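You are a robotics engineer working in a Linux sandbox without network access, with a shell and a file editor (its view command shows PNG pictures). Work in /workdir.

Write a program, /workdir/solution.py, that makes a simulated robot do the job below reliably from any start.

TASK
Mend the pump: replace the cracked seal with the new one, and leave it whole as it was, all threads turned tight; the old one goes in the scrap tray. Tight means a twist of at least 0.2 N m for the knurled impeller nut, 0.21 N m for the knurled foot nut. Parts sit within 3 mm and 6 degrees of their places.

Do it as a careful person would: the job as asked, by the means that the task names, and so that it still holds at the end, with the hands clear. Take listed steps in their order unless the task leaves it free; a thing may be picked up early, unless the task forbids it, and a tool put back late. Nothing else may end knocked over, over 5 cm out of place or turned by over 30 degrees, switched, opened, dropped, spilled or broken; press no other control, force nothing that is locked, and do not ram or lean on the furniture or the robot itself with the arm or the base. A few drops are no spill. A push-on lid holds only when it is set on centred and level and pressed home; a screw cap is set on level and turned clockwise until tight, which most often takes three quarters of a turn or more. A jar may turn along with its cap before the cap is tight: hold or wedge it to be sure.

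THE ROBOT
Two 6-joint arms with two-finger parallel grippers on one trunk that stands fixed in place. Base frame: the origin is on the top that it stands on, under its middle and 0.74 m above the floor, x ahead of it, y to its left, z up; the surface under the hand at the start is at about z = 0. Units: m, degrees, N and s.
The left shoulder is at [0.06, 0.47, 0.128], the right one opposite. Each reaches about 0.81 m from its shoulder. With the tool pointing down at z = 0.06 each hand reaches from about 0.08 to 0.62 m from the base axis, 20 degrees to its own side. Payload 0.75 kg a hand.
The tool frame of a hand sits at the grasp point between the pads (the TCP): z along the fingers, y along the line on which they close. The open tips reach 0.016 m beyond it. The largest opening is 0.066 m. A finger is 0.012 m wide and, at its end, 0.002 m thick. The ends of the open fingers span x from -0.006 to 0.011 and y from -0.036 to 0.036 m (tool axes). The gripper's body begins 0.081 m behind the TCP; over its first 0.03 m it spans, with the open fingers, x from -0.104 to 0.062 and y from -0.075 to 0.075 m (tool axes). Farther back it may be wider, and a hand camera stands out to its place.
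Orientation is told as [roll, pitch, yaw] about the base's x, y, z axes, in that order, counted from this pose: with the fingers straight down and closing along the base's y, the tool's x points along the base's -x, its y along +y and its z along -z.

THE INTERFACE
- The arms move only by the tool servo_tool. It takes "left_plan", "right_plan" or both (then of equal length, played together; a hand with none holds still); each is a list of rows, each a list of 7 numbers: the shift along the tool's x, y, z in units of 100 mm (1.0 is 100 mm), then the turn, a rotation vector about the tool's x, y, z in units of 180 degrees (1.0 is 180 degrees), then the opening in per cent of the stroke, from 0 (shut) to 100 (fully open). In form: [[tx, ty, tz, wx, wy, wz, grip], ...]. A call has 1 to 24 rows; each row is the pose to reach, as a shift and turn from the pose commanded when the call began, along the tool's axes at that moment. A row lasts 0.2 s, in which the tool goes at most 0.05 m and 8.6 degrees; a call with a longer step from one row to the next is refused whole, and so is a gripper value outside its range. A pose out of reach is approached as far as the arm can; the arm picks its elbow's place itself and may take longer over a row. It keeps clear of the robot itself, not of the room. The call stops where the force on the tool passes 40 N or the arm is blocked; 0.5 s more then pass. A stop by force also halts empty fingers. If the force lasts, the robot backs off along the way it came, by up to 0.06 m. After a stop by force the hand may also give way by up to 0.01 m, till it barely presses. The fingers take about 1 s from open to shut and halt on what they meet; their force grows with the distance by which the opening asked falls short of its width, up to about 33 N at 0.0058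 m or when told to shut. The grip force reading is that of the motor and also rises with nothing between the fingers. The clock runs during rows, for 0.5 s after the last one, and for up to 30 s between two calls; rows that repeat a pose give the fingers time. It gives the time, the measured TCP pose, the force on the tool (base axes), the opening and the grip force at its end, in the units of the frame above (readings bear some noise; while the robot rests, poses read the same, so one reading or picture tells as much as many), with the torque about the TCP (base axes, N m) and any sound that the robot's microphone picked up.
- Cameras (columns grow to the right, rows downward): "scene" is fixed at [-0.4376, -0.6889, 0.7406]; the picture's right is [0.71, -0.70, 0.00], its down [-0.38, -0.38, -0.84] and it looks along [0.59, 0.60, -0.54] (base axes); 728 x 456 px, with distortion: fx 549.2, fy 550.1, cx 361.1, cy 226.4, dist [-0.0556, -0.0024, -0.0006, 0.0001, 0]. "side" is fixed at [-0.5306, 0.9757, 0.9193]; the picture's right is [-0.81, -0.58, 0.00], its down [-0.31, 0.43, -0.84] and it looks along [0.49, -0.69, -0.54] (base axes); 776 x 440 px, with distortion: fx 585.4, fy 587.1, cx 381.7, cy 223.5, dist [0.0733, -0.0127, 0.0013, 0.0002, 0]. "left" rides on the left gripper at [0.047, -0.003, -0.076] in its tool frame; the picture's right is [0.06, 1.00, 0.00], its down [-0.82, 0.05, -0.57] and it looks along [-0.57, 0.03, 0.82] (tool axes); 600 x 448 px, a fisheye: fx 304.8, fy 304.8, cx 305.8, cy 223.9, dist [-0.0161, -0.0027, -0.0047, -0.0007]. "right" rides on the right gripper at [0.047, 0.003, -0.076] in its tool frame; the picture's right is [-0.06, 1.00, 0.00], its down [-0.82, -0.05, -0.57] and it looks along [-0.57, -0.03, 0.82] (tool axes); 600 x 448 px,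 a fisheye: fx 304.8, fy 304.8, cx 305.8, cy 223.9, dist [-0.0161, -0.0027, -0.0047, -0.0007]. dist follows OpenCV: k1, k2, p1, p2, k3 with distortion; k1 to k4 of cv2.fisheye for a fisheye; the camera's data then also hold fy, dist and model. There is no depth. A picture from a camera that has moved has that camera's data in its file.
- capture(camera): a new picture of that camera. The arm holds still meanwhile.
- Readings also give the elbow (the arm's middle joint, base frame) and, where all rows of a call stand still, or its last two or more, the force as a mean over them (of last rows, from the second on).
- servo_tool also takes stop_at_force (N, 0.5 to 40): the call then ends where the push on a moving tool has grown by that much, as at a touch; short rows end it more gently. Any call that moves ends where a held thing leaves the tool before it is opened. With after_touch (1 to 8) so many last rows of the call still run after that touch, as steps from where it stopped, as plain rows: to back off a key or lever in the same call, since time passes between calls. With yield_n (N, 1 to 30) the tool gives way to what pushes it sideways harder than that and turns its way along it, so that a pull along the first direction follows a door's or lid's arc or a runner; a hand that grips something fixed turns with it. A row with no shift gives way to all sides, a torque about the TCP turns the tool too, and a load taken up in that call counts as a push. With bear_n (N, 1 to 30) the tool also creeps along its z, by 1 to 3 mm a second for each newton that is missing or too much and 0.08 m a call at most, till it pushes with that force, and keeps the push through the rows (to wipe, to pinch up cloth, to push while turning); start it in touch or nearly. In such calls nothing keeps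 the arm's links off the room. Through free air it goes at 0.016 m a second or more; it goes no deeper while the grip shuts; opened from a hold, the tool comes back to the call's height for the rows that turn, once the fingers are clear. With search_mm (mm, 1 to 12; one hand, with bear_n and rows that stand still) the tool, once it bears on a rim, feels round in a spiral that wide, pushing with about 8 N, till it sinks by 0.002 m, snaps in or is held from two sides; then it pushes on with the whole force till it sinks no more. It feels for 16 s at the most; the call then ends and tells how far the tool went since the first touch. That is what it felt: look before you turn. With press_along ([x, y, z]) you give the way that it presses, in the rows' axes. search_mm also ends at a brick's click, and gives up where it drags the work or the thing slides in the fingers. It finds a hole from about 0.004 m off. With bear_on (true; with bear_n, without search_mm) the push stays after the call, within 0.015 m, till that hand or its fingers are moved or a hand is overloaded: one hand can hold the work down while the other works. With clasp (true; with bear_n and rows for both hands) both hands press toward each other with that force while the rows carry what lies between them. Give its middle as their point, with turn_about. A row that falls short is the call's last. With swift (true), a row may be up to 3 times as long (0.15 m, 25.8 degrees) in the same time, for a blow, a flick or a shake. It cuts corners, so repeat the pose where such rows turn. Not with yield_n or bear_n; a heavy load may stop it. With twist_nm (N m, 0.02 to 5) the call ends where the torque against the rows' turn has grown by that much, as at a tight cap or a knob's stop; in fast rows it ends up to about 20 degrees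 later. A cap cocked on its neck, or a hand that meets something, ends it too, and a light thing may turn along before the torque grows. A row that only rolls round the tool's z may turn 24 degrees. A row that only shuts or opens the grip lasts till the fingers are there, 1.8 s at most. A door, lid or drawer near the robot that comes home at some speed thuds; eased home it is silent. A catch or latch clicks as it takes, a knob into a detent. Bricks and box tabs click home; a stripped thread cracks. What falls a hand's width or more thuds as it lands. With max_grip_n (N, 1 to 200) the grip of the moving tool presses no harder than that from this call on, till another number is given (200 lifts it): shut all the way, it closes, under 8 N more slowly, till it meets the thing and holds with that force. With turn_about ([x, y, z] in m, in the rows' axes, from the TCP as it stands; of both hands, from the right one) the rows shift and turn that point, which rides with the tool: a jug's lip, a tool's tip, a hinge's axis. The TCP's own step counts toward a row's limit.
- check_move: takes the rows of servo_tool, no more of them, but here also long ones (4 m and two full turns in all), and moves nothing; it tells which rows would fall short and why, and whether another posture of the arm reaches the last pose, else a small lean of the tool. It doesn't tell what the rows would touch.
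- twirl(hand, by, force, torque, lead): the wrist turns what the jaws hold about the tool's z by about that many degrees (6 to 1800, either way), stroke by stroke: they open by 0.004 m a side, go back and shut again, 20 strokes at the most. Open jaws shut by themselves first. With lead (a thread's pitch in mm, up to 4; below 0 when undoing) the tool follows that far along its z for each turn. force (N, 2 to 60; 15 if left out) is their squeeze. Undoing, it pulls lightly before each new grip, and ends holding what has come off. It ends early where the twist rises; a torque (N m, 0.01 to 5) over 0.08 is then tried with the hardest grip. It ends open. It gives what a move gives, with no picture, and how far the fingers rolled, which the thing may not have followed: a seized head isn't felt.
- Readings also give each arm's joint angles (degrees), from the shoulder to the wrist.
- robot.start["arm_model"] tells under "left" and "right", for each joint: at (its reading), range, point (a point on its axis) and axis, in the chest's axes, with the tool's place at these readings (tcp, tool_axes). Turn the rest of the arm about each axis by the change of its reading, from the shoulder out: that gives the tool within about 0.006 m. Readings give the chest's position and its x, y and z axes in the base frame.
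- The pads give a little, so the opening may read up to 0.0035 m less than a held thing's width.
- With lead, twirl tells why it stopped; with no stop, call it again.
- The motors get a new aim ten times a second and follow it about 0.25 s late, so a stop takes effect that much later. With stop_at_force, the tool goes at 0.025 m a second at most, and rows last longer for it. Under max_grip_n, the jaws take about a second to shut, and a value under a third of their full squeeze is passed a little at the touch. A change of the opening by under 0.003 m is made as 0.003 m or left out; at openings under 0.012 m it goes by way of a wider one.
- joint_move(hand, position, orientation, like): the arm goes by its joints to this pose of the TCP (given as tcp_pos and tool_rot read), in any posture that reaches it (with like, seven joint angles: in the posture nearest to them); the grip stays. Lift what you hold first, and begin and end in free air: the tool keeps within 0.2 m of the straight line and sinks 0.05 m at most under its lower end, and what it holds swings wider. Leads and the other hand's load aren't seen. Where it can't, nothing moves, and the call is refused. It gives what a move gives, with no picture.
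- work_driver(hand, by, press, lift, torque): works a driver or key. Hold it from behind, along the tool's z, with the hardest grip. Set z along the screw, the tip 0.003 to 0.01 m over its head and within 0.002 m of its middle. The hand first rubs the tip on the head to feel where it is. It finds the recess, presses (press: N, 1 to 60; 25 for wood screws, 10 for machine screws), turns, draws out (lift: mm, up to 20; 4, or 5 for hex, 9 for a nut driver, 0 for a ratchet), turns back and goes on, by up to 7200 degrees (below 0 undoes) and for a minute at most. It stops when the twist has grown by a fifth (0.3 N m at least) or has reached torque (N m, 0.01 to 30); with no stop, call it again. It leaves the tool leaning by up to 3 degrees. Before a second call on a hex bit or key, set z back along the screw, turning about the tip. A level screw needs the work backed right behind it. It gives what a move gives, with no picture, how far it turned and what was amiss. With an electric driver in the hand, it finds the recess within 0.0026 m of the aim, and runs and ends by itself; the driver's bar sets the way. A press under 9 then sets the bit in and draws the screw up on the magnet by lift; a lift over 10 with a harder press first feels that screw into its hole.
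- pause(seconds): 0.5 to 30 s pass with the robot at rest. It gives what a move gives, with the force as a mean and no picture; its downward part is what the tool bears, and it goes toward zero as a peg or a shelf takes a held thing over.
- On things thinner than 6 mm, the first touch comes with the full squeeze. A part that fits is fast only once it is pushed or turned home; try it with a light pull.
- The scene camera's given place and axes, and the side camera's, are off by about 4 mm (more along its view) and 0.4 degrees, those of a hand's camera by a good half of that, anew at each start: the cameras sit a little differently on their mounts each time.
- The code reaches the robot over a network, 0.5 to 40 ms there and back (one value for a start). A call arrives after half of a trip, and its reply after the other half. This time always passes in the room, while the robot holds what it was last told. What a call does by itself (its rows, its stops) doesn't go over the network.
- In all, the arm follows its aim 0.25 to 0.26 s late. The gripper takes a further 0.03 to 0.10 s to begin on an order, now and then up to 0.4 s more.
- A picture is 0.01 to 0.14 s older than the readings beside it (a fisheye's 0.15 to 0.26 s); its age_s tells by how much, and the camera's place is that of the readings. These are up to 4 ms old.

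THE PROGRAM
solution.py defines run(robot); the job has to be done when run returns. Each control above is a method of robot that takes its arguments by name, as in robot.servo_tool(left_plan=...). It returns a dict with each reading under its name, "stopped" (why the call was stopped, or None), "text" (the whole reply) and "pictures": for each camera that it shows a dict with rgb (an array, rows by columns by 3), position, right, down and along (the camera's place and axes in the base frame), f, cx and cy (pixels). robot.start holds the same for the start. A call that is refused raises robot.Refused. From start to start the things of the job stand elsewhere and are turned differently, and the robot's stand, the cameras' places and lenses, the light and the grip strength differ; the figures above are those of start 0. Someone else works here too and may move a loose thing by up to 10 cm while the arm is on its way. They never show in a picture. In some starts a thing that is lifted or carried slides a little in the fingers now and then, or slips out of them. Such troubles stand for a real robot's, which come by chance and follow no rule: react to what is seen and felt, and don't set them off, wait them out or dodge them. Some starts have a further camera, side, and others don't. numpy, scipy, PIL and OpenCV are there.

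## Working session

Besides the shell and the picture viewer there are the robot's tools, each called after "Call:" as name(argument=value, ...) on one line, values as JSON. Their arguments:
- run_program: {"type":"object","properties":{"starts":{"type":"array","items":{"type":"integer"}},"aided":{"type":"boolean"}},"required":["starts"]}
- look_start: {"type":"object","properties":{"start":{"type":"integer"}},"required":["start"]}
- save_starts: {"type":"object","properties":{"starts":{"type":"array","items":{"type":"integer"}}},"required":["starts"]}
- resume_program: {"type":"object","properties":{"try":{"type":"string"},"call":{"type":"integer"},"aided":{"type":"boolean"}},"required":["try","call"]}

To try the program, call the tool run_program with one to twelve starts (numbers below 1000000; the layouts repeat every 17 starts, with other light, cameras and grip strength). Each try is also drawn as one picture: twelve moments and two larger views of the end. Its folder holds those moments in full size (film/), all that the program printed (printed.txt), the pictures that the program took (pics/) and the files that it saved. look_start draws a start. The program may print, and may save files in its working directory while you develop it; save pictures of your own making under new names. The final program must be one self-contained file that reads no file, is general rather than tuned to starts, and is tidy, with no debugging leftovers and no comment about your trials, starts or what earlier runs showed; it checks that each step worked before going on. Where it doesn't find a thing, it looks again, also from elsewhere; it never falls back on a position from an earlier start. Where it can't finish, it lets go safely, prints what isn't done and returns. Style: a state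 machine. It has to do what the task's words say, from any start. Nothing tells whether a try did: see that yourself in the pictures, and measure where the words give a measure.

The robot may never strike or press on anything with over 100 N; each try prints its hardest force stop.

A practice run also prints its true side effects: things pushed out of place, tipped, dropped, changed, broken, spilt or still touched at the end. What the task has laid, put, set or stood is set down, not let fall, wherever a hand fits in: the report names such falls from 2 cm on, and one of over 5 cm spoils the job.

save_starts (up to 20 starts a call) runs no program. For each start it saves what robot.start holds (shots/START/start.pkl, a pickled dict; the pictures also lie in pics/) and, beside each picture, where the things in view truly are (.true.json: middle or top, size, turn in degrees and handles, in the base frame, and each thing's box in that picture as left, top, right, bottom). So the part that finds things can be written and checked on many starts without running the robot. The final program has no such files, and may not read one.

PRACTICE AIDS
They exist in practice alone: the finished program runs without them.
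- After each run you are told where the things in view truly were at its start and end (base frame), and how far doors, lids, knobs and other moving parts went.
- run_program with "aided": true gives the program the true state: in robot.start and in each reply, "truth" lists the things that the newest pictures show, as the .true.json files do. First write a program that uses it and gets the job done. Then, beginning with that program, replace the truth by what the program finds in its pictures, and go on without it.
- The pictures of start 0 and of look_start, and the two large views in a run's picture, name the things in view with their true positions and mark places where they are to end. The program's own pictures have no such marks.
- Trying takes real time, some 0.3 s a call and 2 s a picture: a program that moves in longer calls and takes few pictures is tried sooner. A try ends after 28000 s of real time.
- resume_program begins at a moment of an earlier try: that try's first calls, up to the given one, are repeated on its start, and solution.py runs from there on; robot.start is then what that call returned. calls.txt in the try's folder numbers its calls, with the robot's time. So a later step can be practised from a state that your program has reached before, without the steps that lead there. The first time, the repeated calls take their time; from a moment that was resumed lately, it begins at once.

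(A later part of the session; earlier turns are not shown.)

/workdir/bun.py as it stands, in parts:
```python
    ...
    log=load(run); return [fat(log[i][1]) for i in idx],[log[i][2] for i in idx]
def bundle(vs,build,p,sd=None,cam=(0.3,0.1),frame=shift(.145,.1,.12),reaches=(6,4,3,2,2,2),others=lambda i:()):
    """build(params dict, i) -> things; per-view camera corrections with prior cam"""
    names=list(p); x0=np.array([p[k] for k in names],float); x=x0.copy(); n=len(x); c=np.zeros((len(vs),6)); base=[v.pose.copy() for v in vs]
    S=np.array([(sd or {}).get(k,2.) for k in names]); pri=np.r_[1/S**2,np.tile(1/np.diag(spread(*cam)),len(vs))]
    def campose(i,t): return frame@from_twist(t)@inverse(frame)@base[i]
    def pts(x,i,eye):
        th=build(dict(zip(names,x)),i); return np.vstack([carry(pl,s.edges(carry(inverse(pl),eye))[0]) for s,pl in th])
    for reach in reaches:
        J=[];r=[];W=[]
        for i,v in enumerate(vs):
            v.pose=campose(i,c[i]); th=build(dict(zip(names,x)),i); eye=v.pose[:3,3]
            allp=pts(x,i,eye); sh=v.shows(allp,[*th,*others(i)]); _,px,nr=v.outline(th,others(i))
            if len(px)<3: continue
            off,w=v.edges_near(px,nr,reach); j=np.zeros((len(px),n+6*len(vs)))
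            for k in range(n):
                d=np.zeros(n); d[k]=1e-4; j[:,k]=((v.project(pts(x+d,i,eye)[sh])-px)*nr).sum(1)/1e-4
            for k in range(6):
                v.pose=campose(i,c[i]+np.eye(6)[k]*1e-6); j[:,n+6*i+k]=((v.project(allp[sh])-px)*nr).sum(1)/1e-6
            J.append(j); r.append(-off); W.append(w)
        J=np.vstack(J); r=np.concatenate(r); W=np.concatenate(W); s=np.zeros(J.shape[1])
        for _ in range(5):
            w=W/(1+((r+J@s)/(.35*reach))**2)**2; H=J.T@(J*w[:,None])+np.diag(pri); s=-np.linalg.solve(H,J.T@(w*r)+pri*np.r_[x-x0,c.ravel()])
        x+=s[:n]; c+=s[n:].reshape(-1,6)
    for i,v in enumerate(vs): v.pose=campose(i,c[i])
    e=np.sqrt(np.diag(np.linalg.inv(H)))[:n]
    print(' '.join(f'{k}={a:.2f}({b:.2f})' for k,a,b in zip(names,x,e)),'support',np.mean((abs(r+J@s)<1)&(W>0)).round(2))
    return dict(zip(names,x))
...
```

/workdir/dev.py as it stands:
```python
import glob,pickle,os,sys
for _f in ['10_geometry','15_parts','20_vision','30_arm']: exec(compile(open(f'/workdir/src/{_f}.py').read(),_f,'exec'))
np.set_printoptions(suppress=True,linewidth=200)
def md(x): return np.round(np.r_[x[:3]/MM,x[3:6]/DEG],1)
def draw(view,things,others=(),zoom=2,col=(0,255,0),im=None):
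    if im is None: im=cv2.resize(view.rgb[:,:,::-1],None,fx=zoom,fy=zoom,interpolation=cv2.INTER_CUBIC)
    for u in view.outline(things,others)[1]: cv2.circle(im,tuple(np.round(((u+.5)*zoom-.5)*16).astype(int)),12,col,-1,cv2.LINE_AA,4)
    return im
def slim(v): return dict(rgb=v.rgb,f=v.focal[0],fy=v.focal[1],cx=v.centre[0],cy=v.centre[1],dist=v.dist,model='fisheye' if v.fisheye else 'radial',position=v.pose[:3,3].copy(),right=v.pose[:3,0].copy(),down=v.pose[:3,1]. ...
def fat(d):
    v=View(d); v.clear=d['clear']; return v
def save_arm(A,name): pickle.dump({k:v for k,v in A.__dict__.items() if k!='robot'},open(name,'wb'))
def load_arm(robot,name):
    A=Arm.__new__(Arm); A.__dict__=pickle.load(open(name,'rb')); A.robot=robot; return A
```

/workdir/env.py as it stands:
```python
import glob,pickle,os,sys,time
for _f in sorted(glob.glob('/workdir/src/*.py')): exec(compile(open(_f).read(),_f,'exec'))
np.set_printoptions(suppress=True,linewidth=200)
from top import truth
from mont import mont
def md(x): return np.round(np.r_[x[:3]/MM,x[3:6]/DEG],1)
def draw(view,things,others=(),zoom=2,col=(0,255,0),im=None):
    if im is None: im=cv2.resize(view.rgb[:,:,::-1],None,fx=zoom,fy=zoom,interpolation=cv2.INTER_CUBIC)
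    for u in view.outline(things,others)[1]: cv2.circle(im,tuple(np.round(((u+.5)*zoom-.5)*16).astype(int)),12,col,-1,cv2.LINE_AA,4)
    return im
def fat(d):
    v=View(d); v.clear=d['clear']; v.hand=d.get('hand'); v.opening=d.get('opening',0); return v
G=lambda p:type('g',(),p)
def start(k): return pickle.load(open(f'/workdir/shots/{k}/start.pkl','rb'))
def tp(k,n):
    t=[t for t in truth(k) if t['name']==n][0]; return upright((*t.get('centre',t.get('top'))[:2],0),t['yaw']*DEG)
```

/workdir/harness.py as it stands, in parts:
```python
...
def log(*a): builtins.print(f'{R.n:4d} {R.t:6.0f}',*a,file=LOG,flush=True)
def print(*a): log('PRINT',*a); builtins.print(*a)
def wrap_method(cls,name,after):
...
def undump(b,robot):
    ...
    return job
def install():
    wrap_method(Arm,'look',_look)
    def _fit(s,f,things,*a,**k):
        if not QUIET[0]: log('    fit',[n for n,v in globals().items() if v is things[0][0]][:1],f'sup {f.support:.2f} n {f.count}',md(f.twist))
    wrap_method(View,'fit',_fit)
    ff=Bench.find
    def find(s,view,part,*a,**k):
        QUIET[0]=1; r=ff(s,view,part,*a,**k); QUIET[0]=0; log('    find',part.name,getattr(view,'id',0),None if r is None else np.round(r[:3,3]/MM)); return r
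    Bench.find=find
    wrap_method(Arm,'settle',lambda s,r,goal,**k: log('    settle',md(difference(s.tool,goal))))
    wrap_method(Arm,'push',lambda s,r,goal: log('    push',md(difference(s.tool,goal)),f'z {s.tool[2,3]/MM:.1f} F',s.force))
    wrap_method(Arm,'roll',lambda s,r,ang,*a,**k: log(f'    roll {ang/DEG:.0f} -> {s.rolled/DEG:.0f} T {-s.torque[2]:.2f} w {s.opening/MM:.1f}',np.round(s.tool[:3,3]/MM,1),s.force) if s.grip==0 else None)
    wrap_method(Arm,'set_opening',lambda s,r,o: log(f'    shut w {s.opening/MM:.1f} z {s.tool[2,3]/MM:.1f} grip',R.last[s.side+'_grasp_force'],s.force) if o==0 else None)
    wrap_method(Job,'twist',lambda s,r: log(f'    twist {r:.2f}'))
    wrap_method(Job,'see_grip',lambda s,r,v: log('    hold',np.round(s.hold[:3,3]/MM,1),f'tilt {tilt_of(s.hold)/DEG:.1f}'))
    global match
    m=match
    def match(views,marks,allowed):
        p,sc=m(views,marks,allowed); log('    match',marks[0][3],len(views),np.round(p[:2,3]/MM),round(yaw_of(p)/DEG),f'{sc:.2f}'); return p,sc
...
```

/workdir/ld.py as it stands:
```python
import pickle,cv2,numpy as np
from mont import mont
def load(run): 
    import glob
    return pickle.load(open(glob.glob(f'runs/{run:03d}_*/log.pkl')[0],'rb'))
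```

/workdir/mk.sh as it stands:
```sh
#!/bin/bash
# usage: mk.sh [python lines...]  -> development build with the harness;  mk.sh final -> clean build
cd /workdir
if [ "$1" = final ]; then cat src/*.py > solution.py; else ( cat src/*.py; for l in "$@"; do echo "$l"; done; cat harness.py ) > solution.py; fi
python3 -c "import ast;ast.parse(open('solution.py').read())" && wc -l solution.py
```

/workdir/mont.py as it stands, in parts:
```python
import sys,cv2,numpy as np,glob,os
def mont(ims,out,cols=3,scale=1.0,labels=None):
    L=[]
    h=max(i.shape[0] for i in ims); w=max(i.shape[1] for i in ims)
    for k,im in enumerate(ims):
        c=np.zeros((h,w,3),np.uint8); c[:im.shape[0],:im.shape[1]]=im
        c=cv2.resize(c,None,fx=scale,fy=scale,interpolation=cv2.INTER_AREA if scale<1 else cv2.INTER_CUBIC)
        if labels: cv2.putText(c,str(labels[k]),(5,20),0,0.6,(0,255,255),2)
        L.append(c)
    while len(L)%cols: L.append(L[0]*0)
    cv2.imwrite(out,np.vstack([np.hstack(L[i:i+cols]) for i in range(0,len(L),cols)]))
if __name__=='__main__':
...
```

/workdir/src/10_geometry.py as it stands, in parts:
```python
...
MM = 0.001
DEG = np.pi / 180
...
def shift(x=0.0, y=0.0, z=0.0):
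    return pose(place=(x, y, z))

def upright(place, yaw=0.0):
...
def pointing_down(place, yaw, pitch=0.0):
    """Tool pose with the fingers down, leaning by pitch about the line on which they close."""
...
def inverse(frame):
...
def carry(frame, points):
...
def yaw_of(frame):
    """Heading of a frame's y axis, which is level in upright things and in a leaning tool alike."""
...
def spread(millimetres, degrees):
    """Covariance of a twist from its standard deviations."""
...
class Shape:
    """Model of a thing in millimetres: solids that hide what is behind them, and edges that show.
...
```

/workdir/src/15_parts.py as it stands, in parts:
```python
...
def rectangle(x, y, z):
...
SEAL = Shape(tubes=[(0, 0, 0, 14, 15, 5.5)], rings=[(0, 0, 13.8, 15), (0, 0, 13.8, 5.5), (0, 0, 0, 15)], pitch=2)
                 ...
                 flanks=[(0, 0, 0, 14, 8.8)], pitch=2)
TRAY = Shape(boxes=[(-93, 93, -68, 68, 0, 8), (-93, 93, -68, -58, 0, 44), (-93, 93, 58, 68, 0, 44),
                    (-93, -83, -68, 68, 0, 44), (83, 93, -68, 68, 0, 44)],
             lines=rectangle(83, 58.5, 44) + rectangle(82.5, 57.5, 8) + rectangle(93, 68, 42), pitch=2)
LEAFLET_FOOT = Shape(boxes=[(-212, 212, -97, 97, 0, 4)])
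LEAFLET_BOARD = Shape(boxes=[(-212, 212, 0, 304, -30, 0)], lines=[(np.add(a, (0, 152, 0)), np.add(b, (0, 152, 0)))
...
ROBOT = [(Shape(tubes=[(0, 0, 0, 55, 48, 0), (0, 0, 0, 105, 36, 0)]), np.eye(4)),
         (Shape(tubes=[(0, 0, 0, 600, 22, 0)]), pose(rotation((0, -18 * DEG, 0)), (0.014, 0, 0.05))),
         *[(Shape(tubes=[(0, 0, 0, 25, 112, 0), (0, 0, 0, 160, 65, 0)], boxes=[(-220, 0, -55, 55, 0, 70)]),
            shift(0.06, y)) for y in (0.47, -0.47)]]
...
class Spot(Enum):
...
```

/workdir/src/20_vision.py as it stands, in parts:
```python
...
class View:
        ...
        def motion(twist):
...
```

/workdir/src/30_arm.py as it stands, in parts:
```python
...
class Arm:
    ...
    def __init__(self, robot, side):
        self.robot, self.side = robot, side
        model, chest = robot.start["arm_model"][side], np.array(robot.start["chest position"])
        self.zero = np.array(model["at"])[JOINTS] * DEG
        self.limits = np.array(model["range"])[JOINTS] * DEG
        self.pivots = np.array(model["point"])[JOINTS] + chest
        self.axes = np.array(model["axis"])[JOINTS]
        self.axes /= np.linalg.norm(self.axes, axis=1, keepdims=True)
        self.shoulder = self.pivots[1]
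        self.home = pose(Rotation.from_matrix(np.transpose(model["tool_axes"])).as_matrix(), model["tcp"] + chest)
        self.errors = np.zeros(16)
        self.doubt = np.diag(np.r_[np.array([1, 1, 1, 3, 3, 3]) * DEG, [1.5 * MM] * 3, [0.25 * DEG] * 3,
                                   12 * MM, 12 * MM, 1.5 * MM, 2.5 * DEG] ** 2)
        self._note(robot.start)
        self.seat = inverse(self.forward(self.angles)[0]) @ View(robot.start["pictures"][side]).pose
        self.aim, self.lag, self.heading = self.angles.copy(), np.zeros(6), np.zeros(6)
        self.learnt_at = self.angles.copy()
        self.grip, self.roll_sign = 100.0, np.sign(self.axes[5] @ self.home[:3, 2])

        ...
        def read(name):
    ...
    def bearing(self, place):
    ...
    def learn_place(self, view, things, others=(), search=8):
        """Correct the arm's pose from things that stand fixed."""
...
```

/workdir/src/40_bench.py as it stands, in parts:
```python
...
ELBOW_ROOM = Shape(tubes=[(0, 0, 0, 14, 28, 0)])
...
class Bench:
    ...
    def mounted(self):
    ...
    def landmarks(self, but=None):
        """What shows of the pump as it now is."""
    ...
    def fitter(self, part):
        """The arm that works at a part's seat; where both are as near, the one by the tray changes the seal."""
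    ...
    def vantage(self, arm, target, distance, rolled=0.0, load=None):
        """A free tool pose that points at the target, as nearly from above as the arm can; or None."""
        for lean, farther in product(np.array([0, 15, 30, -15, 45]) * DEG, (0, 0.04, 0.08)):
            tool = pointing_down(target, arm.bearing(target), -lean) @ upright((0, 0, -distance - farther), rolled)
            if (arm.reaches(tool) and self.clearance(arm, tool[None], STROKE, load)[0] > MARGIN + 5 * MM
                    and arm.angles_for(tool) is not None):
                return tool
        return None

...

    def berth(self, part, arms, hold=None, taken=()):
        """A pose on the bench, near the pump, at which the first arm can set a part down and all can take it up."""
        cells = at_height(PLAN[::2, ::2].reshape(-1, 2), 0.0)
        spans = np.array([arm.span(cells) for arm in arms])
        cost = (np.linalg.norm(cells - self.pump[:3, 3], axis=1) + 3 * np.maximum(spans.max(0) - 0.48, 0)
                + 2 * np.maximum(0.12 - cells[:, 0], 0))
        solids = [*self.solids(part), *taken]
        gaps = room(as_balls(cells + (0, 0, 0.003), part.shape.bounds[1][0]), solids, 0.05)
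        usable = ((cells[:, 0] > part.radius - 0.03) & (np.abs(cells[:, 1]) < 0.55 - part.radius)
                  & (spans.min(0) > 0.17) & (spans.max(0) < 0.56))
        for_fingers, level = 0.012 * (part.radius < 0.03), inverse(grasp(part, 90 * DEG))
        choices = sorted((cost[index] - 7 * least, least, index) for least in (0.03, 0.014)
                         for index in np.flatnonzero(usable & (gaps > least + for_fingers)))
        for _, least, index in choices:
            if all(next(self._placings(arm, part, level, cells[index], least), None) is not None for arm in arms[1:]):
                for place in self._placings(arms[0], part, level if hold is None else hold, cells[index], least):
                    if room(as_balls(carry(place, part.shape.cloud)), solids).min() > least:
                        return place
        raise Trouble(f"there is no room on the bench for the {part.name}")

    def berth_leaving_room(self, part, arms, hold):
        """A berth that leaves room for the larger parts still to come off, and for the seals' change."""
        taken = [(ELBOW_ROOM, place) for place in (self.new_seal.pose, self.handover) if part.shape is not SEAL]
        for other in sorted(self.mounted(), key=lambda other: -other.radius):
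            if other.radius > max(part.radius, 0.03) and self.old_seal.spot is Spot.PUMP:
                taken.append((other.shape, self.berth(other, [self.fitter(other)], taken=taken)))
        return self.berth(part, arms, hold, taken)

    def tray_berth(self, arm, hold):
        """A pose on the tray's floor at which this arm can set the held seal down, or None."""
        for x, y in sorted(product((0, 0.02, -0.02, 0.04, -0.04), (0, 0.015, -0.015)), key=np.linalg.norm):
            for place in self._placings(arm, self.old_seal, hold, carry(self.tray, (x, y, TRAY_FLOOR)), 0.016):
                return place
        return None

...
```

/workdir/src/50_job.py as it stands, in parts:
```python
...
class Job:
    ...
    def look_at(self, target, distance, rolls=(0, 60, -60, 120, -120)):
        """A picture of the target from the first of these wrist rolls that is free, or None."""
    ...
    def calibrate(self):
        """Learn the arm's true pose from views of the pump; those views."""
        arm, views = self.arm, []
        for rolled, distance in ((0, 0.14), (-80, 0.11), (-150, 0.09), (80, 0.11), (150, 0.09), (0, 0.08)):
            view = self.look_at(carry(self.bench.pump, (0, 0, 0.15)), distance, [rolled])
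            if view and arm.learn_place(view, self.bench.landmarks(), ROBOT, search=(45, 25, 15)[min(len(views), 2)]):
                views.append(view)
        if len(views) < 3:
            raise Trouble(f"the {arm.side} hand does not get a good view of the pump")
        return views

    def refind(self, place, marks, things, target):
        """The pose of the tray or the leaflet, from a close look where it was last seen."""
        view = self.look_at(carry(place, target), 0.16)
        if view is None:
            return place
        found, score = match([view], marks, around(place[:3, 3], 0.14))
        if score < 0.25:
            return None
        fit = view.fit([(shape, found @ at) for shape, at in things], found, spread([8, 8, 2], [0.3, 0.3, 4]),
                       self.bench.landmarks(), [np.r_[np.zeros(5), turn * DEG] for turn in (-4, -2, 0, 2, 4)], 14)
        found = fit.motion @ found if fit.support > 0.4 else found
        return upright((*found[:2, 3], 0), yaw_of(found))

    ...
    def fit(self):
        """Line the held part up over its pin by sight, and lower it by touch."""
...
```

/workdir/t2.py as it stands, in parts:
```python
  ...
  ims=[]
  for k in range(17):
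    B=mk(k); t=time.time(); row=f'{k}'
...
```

```bash
cd /workdir && python3 - <<'EOF'
p='/workdir/src/40_bench.py'; s=open(p).read()
s=s.replace("def berth(self, part, arms, hold=None, taken=()):","def berth(self, part, arms, hold=None, taken=(), margins=(0.03, 0.014)):")
s=s.replace("for least in (0.03, 0.014)\n","for least in margins\n")
a=s.index('    def berth_leaving_room'); b=s.index('    def tray_berth')
s=s[:a]+'''    def berth_leaving_room(self, part, arms, hold):
        """A berth that leaves room for the larger parts still to come off, and for the change of seals."""
        kept = [(ELBOW_ROOM, place) for place in (self.new_seal.pose, self.handover) if part.shape is not SEAL]
        larger = [other for other in sorted(self.mounted(), key=lambda other: -other.radius)
                  if other.radius > max(part.radius, 0.03) and self.old_seal.spot is Spot.PUMP]
        for margins in ((0.03, 0.014), (0.014,)):
            taken = list(kept)
            with suppress(Trouble):
                for other in larger:
                    taken.append((other.shape, self.berth(other, [self.fitter(other)], None, taken, margins)))
                return self.berth(part, arms, hold, taken, margins)
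        return self.berth(part, arms, hold, margins=(0.014, 0.008))

'''+s[b:]
open(p,'w').write(s)
p='/workdir/src/10_geometry.py'; s=open(p).read()
s="from contextlib import suppress\n"+s
open(p,'w').write(s)
EOF
sed -i 's/for k in range(17):/for k in (0,8,14):/' t2.py; timeout 500 python3 t2.py; ./mk.sh 'UNTIL=lambda J: J.state is State.UNSCREW'
```

```text
0 l0.23 l0.21 l0.23 l0.21 l0.21 l0.21 l0.21 l0.21 l0.21 | l tilt 12 yaw -105 free 14 | r tilt 22 yaw 75 free 14 7.9
8 l0.23 l0.21 l0.21 l0.21 l0.21 l0.21 l0.21 l0.21 l0.19 | l tilt 0 yaw -12 free 9 | r tilt 0 yaw 168 free 9 3.0
14 l0.23 l0.21 l0.23 l0.21 l0.21 l0.21 l0.21 l0.21 l0.19 | l tilt 12 yaw -158 free 12 | r - 3.1
1679 solution.py
```

Call:
run_program(starts=[17,18,22,25])

```text
start 17: the program ran to its end; ended at 95 s after 71 calls; force stops 0; side effects: none; picture: runs/017_start17/film.png
truly, at the start (base frame, m): new seal middle [0.129, -0.019, 0.007], turned -75.0 degrees; suction plate middle [0.095, 0.1, 0.134], turned -90.0 degrees; strainer basket middle [0.095, 0.1, 0.15], turned -90.0 degrees; stud spacer middle [0.095, 0.166, 0.137], turned -90.0 degrees; stud spacer middle [0.095, 0.034, 0.137], turned -90.0 degrees; knurled foot nut middle [0.095, 0.166, 0.161], turned -90.0 degrees; knurled foot nut middle [0.095, 0.034, 0.161], turned -90.0 degrees; scrap tray top [0.06, -0.172, 0.008], turned 178.0 degrees; drainage pump leaflet middle [0.334, 0.3, 0.133], turned -96.0 degrees
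truly, at the end (base frame, m): new seal middle [0.129, -0.019, 0.007], turned -75.0 degrees; suction plate middle [0.095, 0.1, 0.134], turned -90.0 degrees; strainer basket middle [0.095, 0.1, 0.15], turned -90.0 degrees; stud spacer middle [0.095, 0.166, 0.137], turned -90.0 degrees; stud spacer middle [0.095, 0.034, 0.137], turned -90.0 degrees; knurled foot nut middle [0.095, 0.166, 0.161], turned -90.0 degrees; knurled foot nut middle [0.095, 0.034, 0.161], turned -90.0 degrees; scrap tray top [0.06, -0.172, 0.008], turned 178.0 degrees; scrap tray middle [0.06, -0.172, 0.022], turned 178.0 degrees; drainage pump leaflet middle [0.334, 0.3, 0.133], turned -96.0 degrees
UNDONE 2 troubles 0 t 95 real 95

start 18: the program ran to its end; ended at 96 s after 71 calls; force stops 0; side effects: none; picture: runs/017_start18/film.png
truly, at the start (base frame, m): new seal middle [0.1, -0.162, 0.007], turned 75.0 degrees; suction plate middle [0.145, 0.0, 0.134], turned -90.0 degrees; strainer basket middle [0.145, 0.0, 0.15], turned -90.0 degrees; stud spacer middle [0.145, 0.066, 0.137], turned -90.0 degrees; stud spacer middle [0.145, -0.066, 0.137], turned -90.0 degrees; knurled foot nut middle [0.145, 0.066, 0.161], turned -90.0 degrees; knurled foot nut middle [0.145, -0.066, 0.161], turned -90.0 degrees; scrap tray top [0.22, -0.26, 0.008], turned -90.0 degrees; scrap tray middle [0.22, -0.26, 0.022], turned -90.0 degrees; drainage pump leaflet middle [0.51, 0.341, 0.133], turned -89.0 degrees
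truly, at the end (base frame, m): new seal middle [0.1, -0.162, 0.007], turned 75.0 degrees; suction plate middle [0.145, 0.0, 0.134], turned -90.0 degrees; strainer basket middle [0.145, 0.0, 0.15], turned -90.0 degrees; stud spacer middle [0.145, 0.066, 0.137], turned -90.0 degrees; stud spacer middle [0.145, -0.066, 0.137], turned -90.0 degrees; knurled foot nut middle [0.145, 0.066, 0.161], turned -90.0 degrees; knurled foot nut middle [0.145, -0.066, 0.161], turned -90.0 degrees; scrap tray top [0.22, -0.26, 0.008], turned -90.0 degrees; drainage pump leaflet middle [0.51, 0.341, 0.133], turned -89.0 degrees; scrap tray middle [0.22, -0.26, 0.022], turned -90.0 degrees
UNDONE 2 troubles 0 t 96 real 95

start 22: the program ran to its end; ended at 95 s after 71 calls; force stops 0; side effects: none; picture: runs/017_start22/film.png
truly, at the start (base frame, m): new seal middle [0.124, 0.033, 0.007], turned 28.0 degrees; suction plate middle [0.145, 0.15, 0.134], turned -90.0 degrees; strainer basket middle [0.145, 0.15, 0.15], turned -90.0 degrees; stud spacer middle [0.145, 0.216, 0.137], turned -90.0 degrees; stud spacer middle [0.145, 0.084, 0.137], turned -90.0 degrees; knurled foot nut middle [0.145, 0.216, 0.161], turned -90.0 degrees; knurled foot nut middle [0.145, 0.084, 0.161], turned -90.0 degrees; scrap tray top [0.22, -0.11, 0.008], turned -90.0 degrees; drainage pump leaflet middle [0.547, 0.376, 0.133], turned -97.0 degrees
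truly, at the end (base frame, m): new seal middle [0.124, 0.033, 0.007], turned 28.0 degrees; suction plate middle [0.145, 0.15, 0.134], turned -90.0 degrees; strainer basket middle [0.145, 0.15, 0.15], turned -90.0 degrees; stud spacer middle [0.145, 0.084, 0.137], turned -90.0 degrees; knurled foot nut middle [0.145, 0.216, 0.161], turned -90.0 degrees; knurled foot nut middle [0.145, 0.084, 0.161], turned -90.0 degrees; scrap tray top [0.22, -0.11, 0.008], turned -90.0 degrees; scrap tray middle [0.22, -0.11, 0.022], turned -90.0 degrees; drainage pump leaflet middle [0.547, 0.376, 0.133], turned -97.0 degrees
UNDONE 2 troubles 0 t 95 real 94

start 25: the program ran to its end; ended at 96 s after 71 calls; force stops 0; side effects: none; picture: runs/017_start25/film.png
truly, at the start (base frame, m): new seal middle [0.072, -0.084, 0.007], turned -12.0 degrees; suction plate middle [0.095, 0.1, 0.134], turned -90.0 degrees; strainer basket middle [0.095, 0.1, 0.15], turned -90.0 degrees; stud spacer middle [0.095, 0.166, 0.137], turned -90.0 degrees; stud spacer middle [0.095, 0.034, 0.137], turned -90.0 degrees; knurled foot nut middle [0.095, 0.166, 0.161], turned -90.0 degrees; knurled foot nut middle [0.095, 0.034, 0.161], turned -90.0 degrees; scrap tray top [0.17, -0.16, 0.008], turned -90.0 degrees; drainage pump leaflet middle [0.362, 0.467, 0.133], turned -109.0 degrees
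truly, at the end (base frame, m): new seal middle [0.072, -0.084, 0.007], turned -12.0 degrees; suction plate middle [0.095, 0.1, 0.134], turned -90.0 degrees; strainer basket middle [0.095, 0.1, 0.15], turned -90.0 degrees; stud spacer middle [0.095, 0.166, 0.137], turned -90.0 degrees; stud spacer middle [0.095, 0.034, 0.137], turned -90.0 degrees; knurled foot nut middle [0.095, 0.166, 0.161], turned -90.0 degrees; knurled foot nut middle [0.095, 0.034, 0.161], turned -90.0 degrees; scrap tray top [0.17, -0.16, 0.008], turned -90.0 degrees; scrap tray middle [0.17, -0.16, 0.022], turned -90.0 degrees; drainage pump leaflet middle [0.362, 0.467, 0.133], turned -109.0 degrees
UNDONE 2 troubles 0 t 96 real 93
```

```bash
cd /workdir; ls runs | tail -4; cat runs/017*start17/log.txt | cut -c1-150
```

```text
017_start17
017_start18
017_start22
017_start25
   0      0 == SURVEY None [0s]
   6      5   look left [220. 186. 322.] rolled -0 tilt 1
   6      5     fit [] sup 1.00 n 96 -4.9 -1.0 -0.7 0.3 -0.1 0.0
   9      8   look left [221. 187. 323.] rolled -0 tilt 1
   9      8     fit [] sup 1.00 n 96 0.2 0.0 -0.4 0.1 0.0 0.1
  11      9   look left [221. 187. 323.] rolled -0 tilt 1
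  14     12   look left [309. 339. 325.] rolled -28 tilt 1
  18     18   look right [ 223. -188.  321.] rolled -0 tilt 1
  18     18     fit [] sup 0.99 n 96 2.8 2.0 -1.6 -0.3 -0.1 -0.0
  21     20   look right [ 224. -189.  323.] rolled 0 tilt 2
  21     20     fit [] sup 0.99 n 96 0.1 0.0 -0.4 -0.1 -0.1 0.0
  23     21   look right [ 224. -189.  323.] rolled 0 tilt 2
  26     25   look right [ 295. -471.  330.] rolled -0 tilt 0
  26     25     match orange 6 [ 95. 105.] 0 1.97
  26     25     match orange 1 [100. 125.] 0 0.63
  26     25     match red 6 [  60. -155.] 180 2.33
  26     25     match ink 6 [335. 305.] -96 1.67
  29     30   look left [100. 123. 288.] rolled -0 tilt 1
  29     30     fit ['BODY'] sup 0.85 n 629 2.9 -13.3 -0.9 2.0 -0.6 -1.3
  32     34   look left [101. 124. 259.] rolled -79 tilt 0
  32     34     fit ['BODY'] sup 0.84 n 665 0.9 -0.5 0.8 -0.1 0.1 -0.0
  35     38   look left [100. 126. 238.] rolled -149 tilt 0
  35     38     fit ['BODY'] sup 0.88 n 537 -0.0 0.0 -0.0 -0.1 0.0 -0.0
  39     46   look left [ 98. 125. 262.] rolled 81 tilt 0
  39     46     fit ['BODY'] sup 0.89 n 636 -0.4 0.2 0.2 -0.0 -0.1 0.0
  42     50   look left [100. 126. 238.] rolled 151 tilt 1
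  42     50     fit ['BODY'] sup 0.88 n 581 0.2 0.2 -0.1 -0.0 -0.0 -0.0
  45     56   look left [ 98. 125. 229.] rolled 1 tilt 0
  45     56     fit ['BODY'] sup 0.90 n 524 -0.2 -0.4 0.2 -0.0 -0.0 -0.0
  48     59   look left [232. 314. 263.] rolled 2 tilt 1
  48     59     match ink 1 [340. 300.] -96 0.55
  48     59     fit ['LEAFLET_BOARD'] sup 1.00 n 158 -1.4 -3.8 -0.6 -0.2 0.1 0.5
  52     66   look right [ 95.  38. 261.] rolled 0 tilt 29
  52     66     fit ['BODY'] sup 0.78 n 622 -7.3 18.3 8.5 3.8 -0.6 -2.2
  55     70   look right [ 98.  75. 256.] rolled -76 tilt 15
  55     70     fit ['BODY'] sup 0.72 n 577 -1.1 1.3 1.7 0.0 -0.1 -0.0
  58     74   look right [ 96.  78. 240.] rolled -146 tilt 15
  58     74     fit ['BODY'] sup 0.83 n 551 -1.4 0.0 0.3 0.1 0.1 0.1
  62     82   look right [ 97.  72. 263.] rolled 84 tilt 16
  62     82     fit ['BODY'] sup 0.77 n 649 0.2 -1.8 -1.0 -0.3 0.2 0.1
  65     86   look right [ 97.  78. 226.] rolled 154 tilt 14
  65     86     fit ['BODY'] sup 0.82 n 491 -0.7 0.2 0.7 0.1 0.0 -0.0
  68     92   look right [100.  81. 222.] rolled 4 tilt 14
  68     92     fit ['BODY'] sup 0.80 n 456 1.5 0.3 -0.1 0.0 -0.0 -0.0
  71     95   look right [  61. -152.  196.] rolled 5 tilt 1
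  71     95     match red 1 [  65. -165.] 0 0.92
  71     95     fit ['TRAY'] sup 0.43 n 235 1.1 7.8 6.6 0.0 -0.1 -1.3
  71     95     find new seal 29 None
  71     95     find new seal 32 None
  71     95     find new seal 35 None
  71     95     find new seal 39 [134. -17.   2.]
  71     95   FOUND pump (array([ 99.2, 101. ,  -0.1]), np.float64(0.3))
  71     95   FOUND tray (array([  66.1, -157.2,    0. ]), np.float64(-1.3))
  71     95   FOUND leaflet (array([336.4, 301.7,   0. ]), np.float64(-95.5))
  71     95   FOUND seal (array([133.7, -17.2,   1.9]), np.float64(-0.0))
  71     95   ERR left [ 0.  -0.2  0.2  0.8 -1.7  1.8] 0.9 -4.6 -1.9 -0.0 0.3 0.2 [0. 0. 0.] 0.0
  71     95   ERR right [-0.3  0.4 -0.7  1.2  4.  -2.2] -1.5 1.4 3.3 0.0 -0.1 -0.1 [14.2 -0.4  0.9] 0.3
  71     95 == UNSCREW foot nut [95s]
  71     95 PRINT UNDONE 2 troubles 0 t 95 real 95
```

```bash
cd /workdir; grep -h -E "FOUND|TRAY|LEAFLET|ERR|find.*\[" runs/017*start{18,22,25}/log.txt | cut -c1-130 | sed 's/np.float64//;s/array//'; cat >> env.py <<'EOF'
exec(open('/workdir/harness.py').read().split('def install')[0].replace('def print(','def _print('))
def lv(run,n):
    f=glob.glob(f'/workdir/runs/{run}/views/{n:04d}.pkl')[0]; d=pickle.load(open(f,'rb'))
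    d['rgb']=cv2.imdecode(d['rgb'],1); d['clear']=cv2.imdecode(d['clear'],0); v=fat(d); v.truth=d['truth']
    return v,undump(d['job'],None)
def ids(run): return sorted(int(os.path.basename(f)[:4]) for f in glob.glob(f'/workdir/runs/{run}/views/*.pkl'))
def state(run,n): return undump(open(glob.glob(f'/workdir/runs/{run}/states/{n:04d}.pkl')[0],'rb').read(),None)
EOF
python3 - <<'EOF'
exec(open('env.py').read())
ims=[]
for k in (17,18,22,25):
    v,J=lv(f'017_start{k}',71); B=state(f'017_start{k}',71).bench
    ims.append(draw(v,[(TRAY,B.tray)],B.landmarks(),zoom=2)[:620,250:950])
mont(ims,'v/a.png',2,1)
EOF
```

```text
  48     60     fit ['TRAY'] sup 0.81 n 221 -3.2 -4.1 -2.0 -0.2 -0.0 1.2
  71     96     fit ['LEAFLET_BOARD'] sup 1.00 n 113 -0.4 -7.5 1.3 0.0 -0.2 -1.6
  71     96     find new seal 32 [ 117. -169.    1.]
  71     96   FOUND pump (([141.1,  -1.4,   0.4]), (7.2))
  71     96   FOUND tray (([ 219.4, -257.8,    0. ]), (97.2))
  71     96   FOUND leaflet (([462.5, 379.1,   0. ]), (-81.6))
  71     96   FOUND seal (([ 117.2, -168.7,    1.2]), (-0.0))
  71     96   ERR left [-0.7 -0.1  0.  -1.4 -0.3 -0.2] 0.5 -0.5 0.6 -0.1 0.3 -0.1 [-12.6 -19.5   1. ] 5.5
  71     96   ERR right [-0.3 -0.3 -0.2  1.2  1.2 -7. ] 1.0 -0.1 0.6 0.1 -0.0 0.1 [0. 0. 0.] 0.0
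  48     59     fit ['LEAFLET_BOARD'] sup 0.83 n 158 3.4 -6.7 -2.2 0.1 -0.1 -0.2
  71     95     fit ['TRAY'] sup 0.62 n 226 3.1 5.6 1.1 -0.0 -0.2 -0.6
  71     95     find new seal 32 [126.  38.   2.]
  71     95   FOUND pump (([143.9, 154. ,   1. ]), (1.1))
  71     95   FOUND tray (([ 220.7, -102.9,    0. ]), (-88.6))
  71     95   FOUND leaflet (([537.9, 367.3,   0. ]), (-96.2))
  71     95   FOUND seal (([126.1,  38.1,   1.6]), (0.0))
  71     95   ERR left [-1.4 -2.3  1.6  6.  -0.5  0.1] -2.3 2.9 0.9 -0.0 0.5 0.0 [0. 0. 0.] 0.0
  71     95   ERR right [ 0.3 -0.1 -0.1  2.7 -0.2 -0.4] 0.3 1.4 -1.5 -0.1 0.1 0.2 [6.9 3.1 0.6] -0.7
  48     60     fit ['LEAFLET_BOARD'] sup 0.93 n 152 2.1 0.0 1.7 0.1 0.0 1.6
  71     96     fit ['TRAY'] sup 0.43 n 254 -2.2 9.2 1.1 0.0 0.0 4.5
  71     96     find new seal 29 [ 74. -87.   0.]
  71     96   FOUND pump (([86.5, 99. ,  0.1]), (2.8))
  71     96   FOUND tray (([ 170.6, -151.3,    0. ]), (88.5))
  71     96   FOUND leaflet (([364.4, 458. ,   0. ]), (-106.4))
  71     96   FOUND seal (([ 73.8, -87.3,   0.4]), (0.0))
  71     96   ERR left [-0.3 -0.8 -0.2  2.   1.1  8.5] 1.7 0.0 -0.9 -0.1 0.2 0.1 [0. 0. 0.] 0.0
  71     96   ERR right [ 0.3 -0.3 -0.2  0.2  0.8  2.6] -0.6 1.2 -1.5 0.0 0.3 0.1 [ 1.7 -4.2  1.2] 2.1
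```

View /workdir/v/a.png

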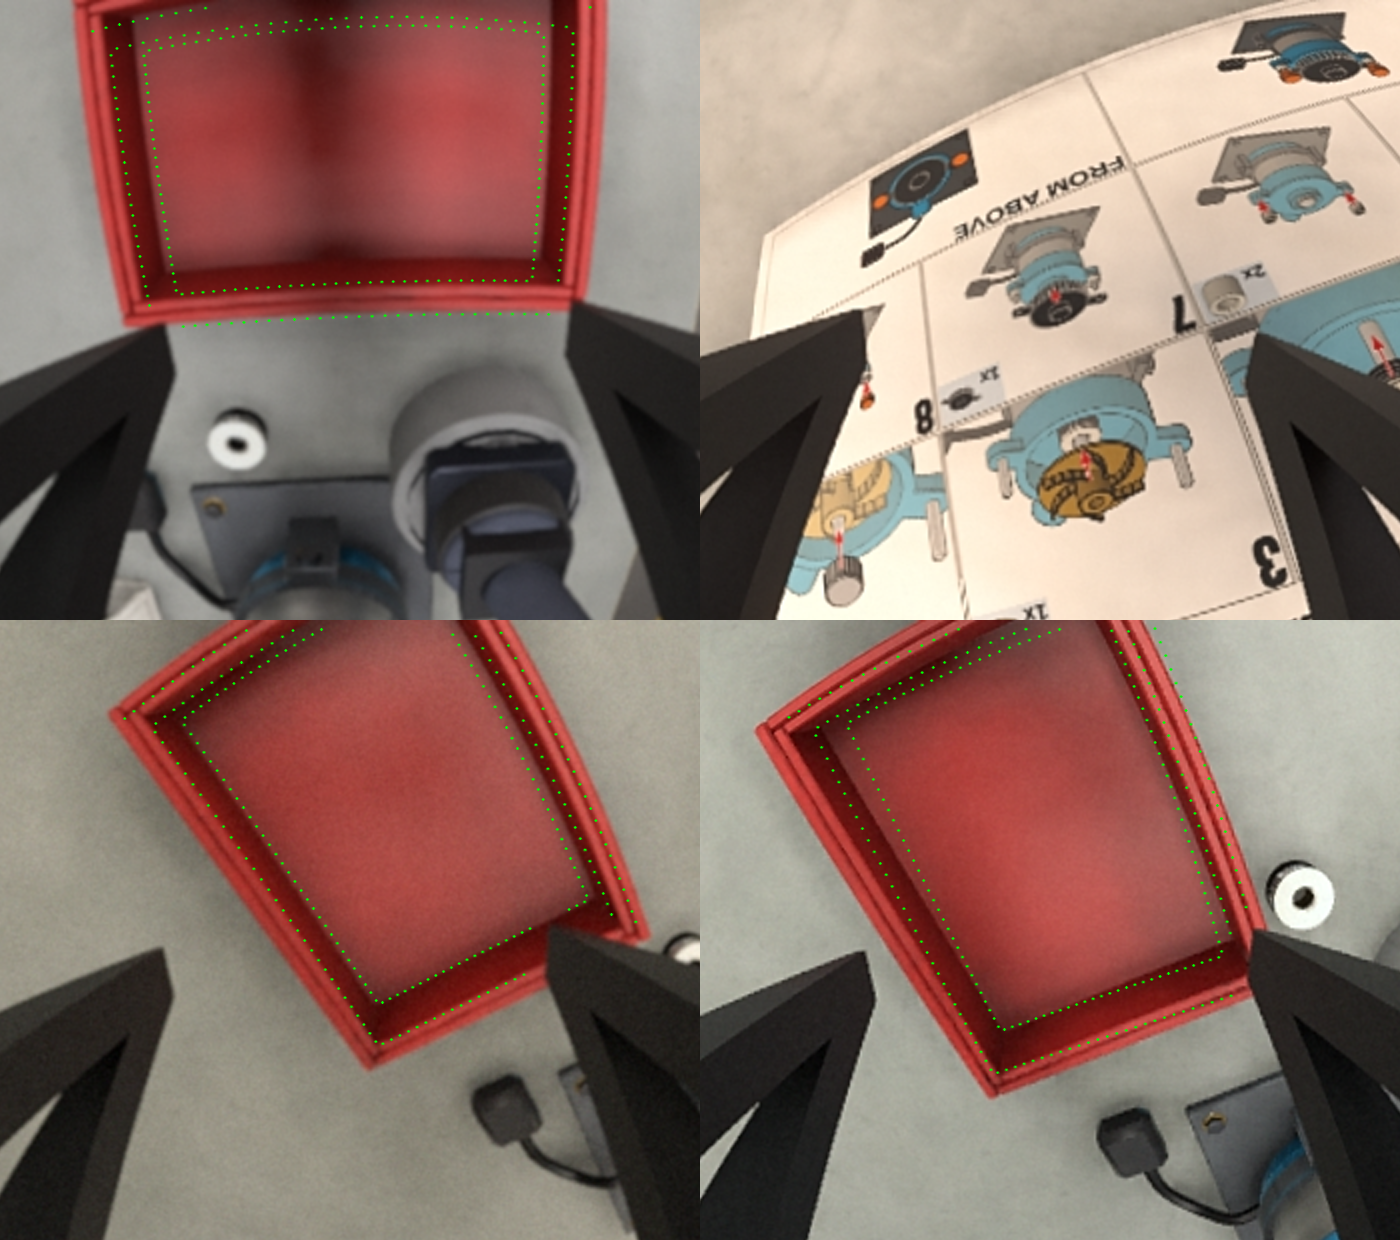

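```bash
cd /workdir; python3 - <<'EOF'
exec(open('env.py').read())
src=open('bun.py').read(); exec(src[src.index('def bundle'):src.index('P=shift')])
vs=[];Ts=[]
for k in (17,22,25):
    B=state(f'017_start{k}',71).bench; T=B.pump@inverse(tp(k%17,'suction plate')@upright((0,0,0),90*DEG))@tp(k%17,'scrap tray')
    for n in (71,):
        v,J=lv(f'017_start{k}',n); vs.append(v); Ts.append(T)
v,J=lv('017_start18',48); B=state(f'017_start18',71).bench; vs.append(v); Ts.append(B.tray)
def build(p,i): return [(Shape(lines=rectangle(p['a1'],p['b1'],44)+rectangle(82,57,8)+rectangle(p['a3'],p['b3'],44),pitch=1.5,boxes=[(-90,90,-65,-57,0,44),(-90,90,57,65,0,44),(-90,-82,-65,65,0,44),(82,90,-65,65,0,44)]),Ts[i])]
p=dict(a1=82,b1=57,a3=90,b3=65)
for i,v in enumerate(vs):
    f=v.fit(build(p,i),Ts[i],spread([8,8,5],[1,1,3]),search=20,guesses=[np.array([0,0,z*MM,0,0,t*DEG]) for z in(-6,0,6) for t in(-3,0,3)]); print(f.support,md(f.twist)); Ts[i]=f.motion@Ts[i]
p=bundle(vs,build,p,cam=(3,1),frame=shift(.15,-.16,0))
mont([draw(v,build(p,i),zoom=2)[:620,250:950] for i,v in enumerate(vs)],'v/a.png',2,1)
EOF
```

```text
0.565597667638484 -0.1 0.2 9.5 -0.5 0.7 0.2
0.6236263736263736 3.4 -3.0 9.4 -3.0 0.1 0.2
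0.6477832512315271 1.8 -0.5 8.7 -1.1 1.4 -0.2
0.6666666666666666 0.0 -0.9 -0.8 -0.0 0.1 -0.0
a1=81.58(0.11) b1=55.72(0.09) a3=91.88(0.12) b3=66.25(0.10) support 0.84
```

View /workdir/v/a.png

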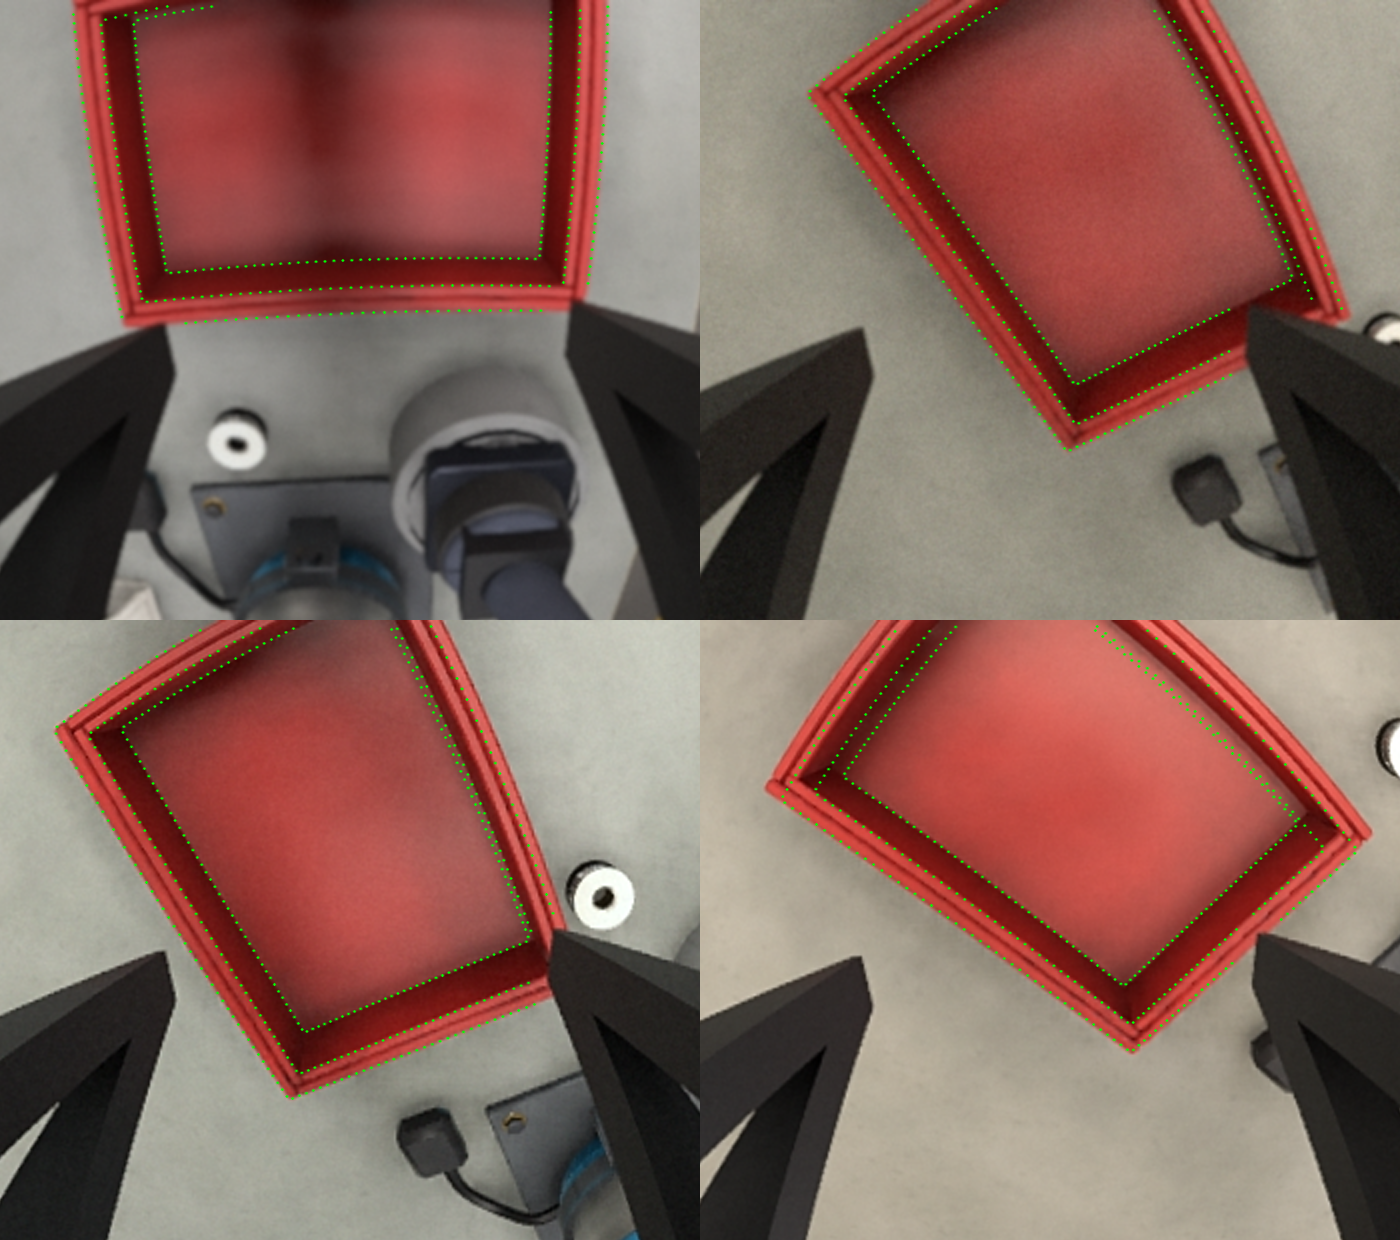

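```bash
cd /workdir; python3 - <<'EOF'
exec(open('env.py').read())
src=open('bun.py').read(); exec(src[src.index('def bundle'):src.index('P=shift')])
vs=[];Ts=[]
for k in (17,22,25):
    B=state(f'017_start{k}',71).bench; T=B.pump@inverse(tp(k%17,'suction plate')@upright((0,0,0),90*DEG))@tp(k%17,'scrap tray')
    v,J=lv(f'017_start{k}',71); vs.append(v); Ts.append(T)
v,J=lv('017_start18',48); B=state(f'017_start18',71).bench; vs.append(v); Ts.append(B.tray)
def build(p,i): return [(Shape(lines=rectangle(p['a1'],p['b1'],44)+rectangle(p['a2'],p['b2'],8)+rectangle(p['a3'],p['b3'],44),pitch=1.5,boxes=[(-95,95,-68,-60,0,44),(-95,95,60,68,0,44),(-95,-86,-68,68,0,44),(86,95,-68,68,0,44)]),Ts[i])]
p=dict(a1=85,b1=58.5,a2=85,b2=59,a3=95.5,b3=69)
for it in range(2):
  for i,v in enumerate(vs):
    f=v.fit(build(p,i),Ts[i],spread([8,8,1.5],[.3,.3,3]),search=20,guesses=[np.array([0,0,0,0,0,t*DEG]) for t in(-3,0,3)]); print(round(f.support,2),md(f.twist)); Ts[i]=f.motion@Ts[i]; Ts[i]=upright((*Ts[i][:2,3],0.001),yaw_of(Ts[i]))
  p=bundle(vs,build,p,cam=([3,3,.7],.5),frame=shift(.15,-.16,0))
EOF
```

```text
0.95 -0.1 -0.8 2.1 0.2 0.0 0.3
0.77 1.7 -3.0 0.3 -0.3 0.2 0.2
0.92 0.1 0.1 1.1 -0.6 0.5 -0.0
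0.84 -4.3 1.8 2.2 0.1 0.0 0.0
a1=85.34(0.16) b1=57.91(0.12) a2=85.39(0.15) b2=58.12(0.13) a3=96.04(0.18) b3=68.83(0.13) support 0.95
0.97 -0.0 0.0 -0.0 0.0 -0.0 0.0
0.88 0.0 -0.0 0.0 -0.0 0.0 0.0
0.98 0.0 -0.0 0.0 -0.0 0.0 0.0
0.96 -0.0 0.0 0.0 0.0 -0.0 0.0
a1=85.35(0.16) b1=57.91(0.12) a2=85.40(0.15) b2=58.16(0.13) a3=96.05(0.18) b3=68.84(0.13) support 0.94
```

```bash
cd /workdir; python3 - <<'EOF'
def sub(f,*pairs):
    p='/workdir/src/'+f; s=open(p).read()
    for a,b in zip(pairs[::2],pairs[1::2]):
        assert s.count(a)==1,(s.count(a),a); s=s.replace(a,b)
    open(p,'w').write(s)
open('ed.py','w').write('''def sub(f,*pairs):
    import glob
    p=glob.glob(f'/workdir/src/{f}*')[0]; s=open(p).read()
    for a,b in zip(pairs[::2],pairs[1::2]):
        assert s.count(a)==1,(s.count(a),a); s=s.replace(a,b)
    open(p,'w').write(s)
def between(f,a,b,new):
    import glob
    p=glob.glob(f'/workdir/src/{f}*')[0]; s=open(p).read(); assert s.count(a)==1,(s.count(a),a); i=s.index(a); j=s.index(b,i+1) if b else len(s)
    open(p,'w').write(s[:i]+new+s[j:])
''')
from ed import *
between('15','TRAY = Shape','LEAFLET_FOOT','''TRAY = Shape(boxes=[(-96, 96, -69, 69, 0, 8), (-96, 96, -69, -58, 0, 44), (-96, 96, 58, 69, 0, 44),
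                    (-96, -85.4, -69, 69, 0, 44), (85.4, 96, -69, 69, 0, 44)],
             lines=rectangle(85.4, 58, 44) + rectangle(85.4, 58, 8) + rectangle(96, 68.8, 44), pitch=2)
''')
sub('30','12 * MM, 12 * MM, 1.5 * MM, 2.5 * DEG]','15 * MM, 15 * MM, 1.5 * MM, 5 * DEG]')
sub('40','''            tool = pointing_down(target, arm.bearing(target), -lean) @ upright((0, 0, -distance - farther), rolled)
''','''            tool = (pointing_down(target, arm.bearing(target), -lean) @ upright((0, 0, -distance - farther), rolled)
                    @ shift(x=0.2 * distance))
''')
sub('50','''        for rolled, distance in ((0, 0.14), (-80, 0.11), (-150, 0.09), (80, 0.11), (150, 0.09), (0, 0.08)):
            view = self.look_at(carry(self.bench.pump, (0, 0, 0.15)), distance, [rolled])
            if view and arm.learn_place(view, self.bench.landmarks(), ROBOT, search=(45, 25, 15)[min(len(views), 2)]):
''','''        for rolled, distance, x, y in ((0, 0.14, 0, 0), (-80, 0.11, 0.04, 0.05), (-150, 0.09, 0.03, -0.05),
                                       (0, 0.08, 0, 0.07), (80, 0.11, -0.03, -0.05), (150, 0.09, 0, 0.03)):
            view = self.look_at(carry(self.bench.pump, (x, y, 0.15)), distance, [rolled])
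            if view and arm.learn_place(view, self.bench.landmarks(), ROBOT, search=(45, 30, 22)[min(len(views), 2)]):
''','fit.support > 0.4 else found','fit.support > 0.55 else found')
EOF
./mk.sh
```

```text
1680 solution.py
```

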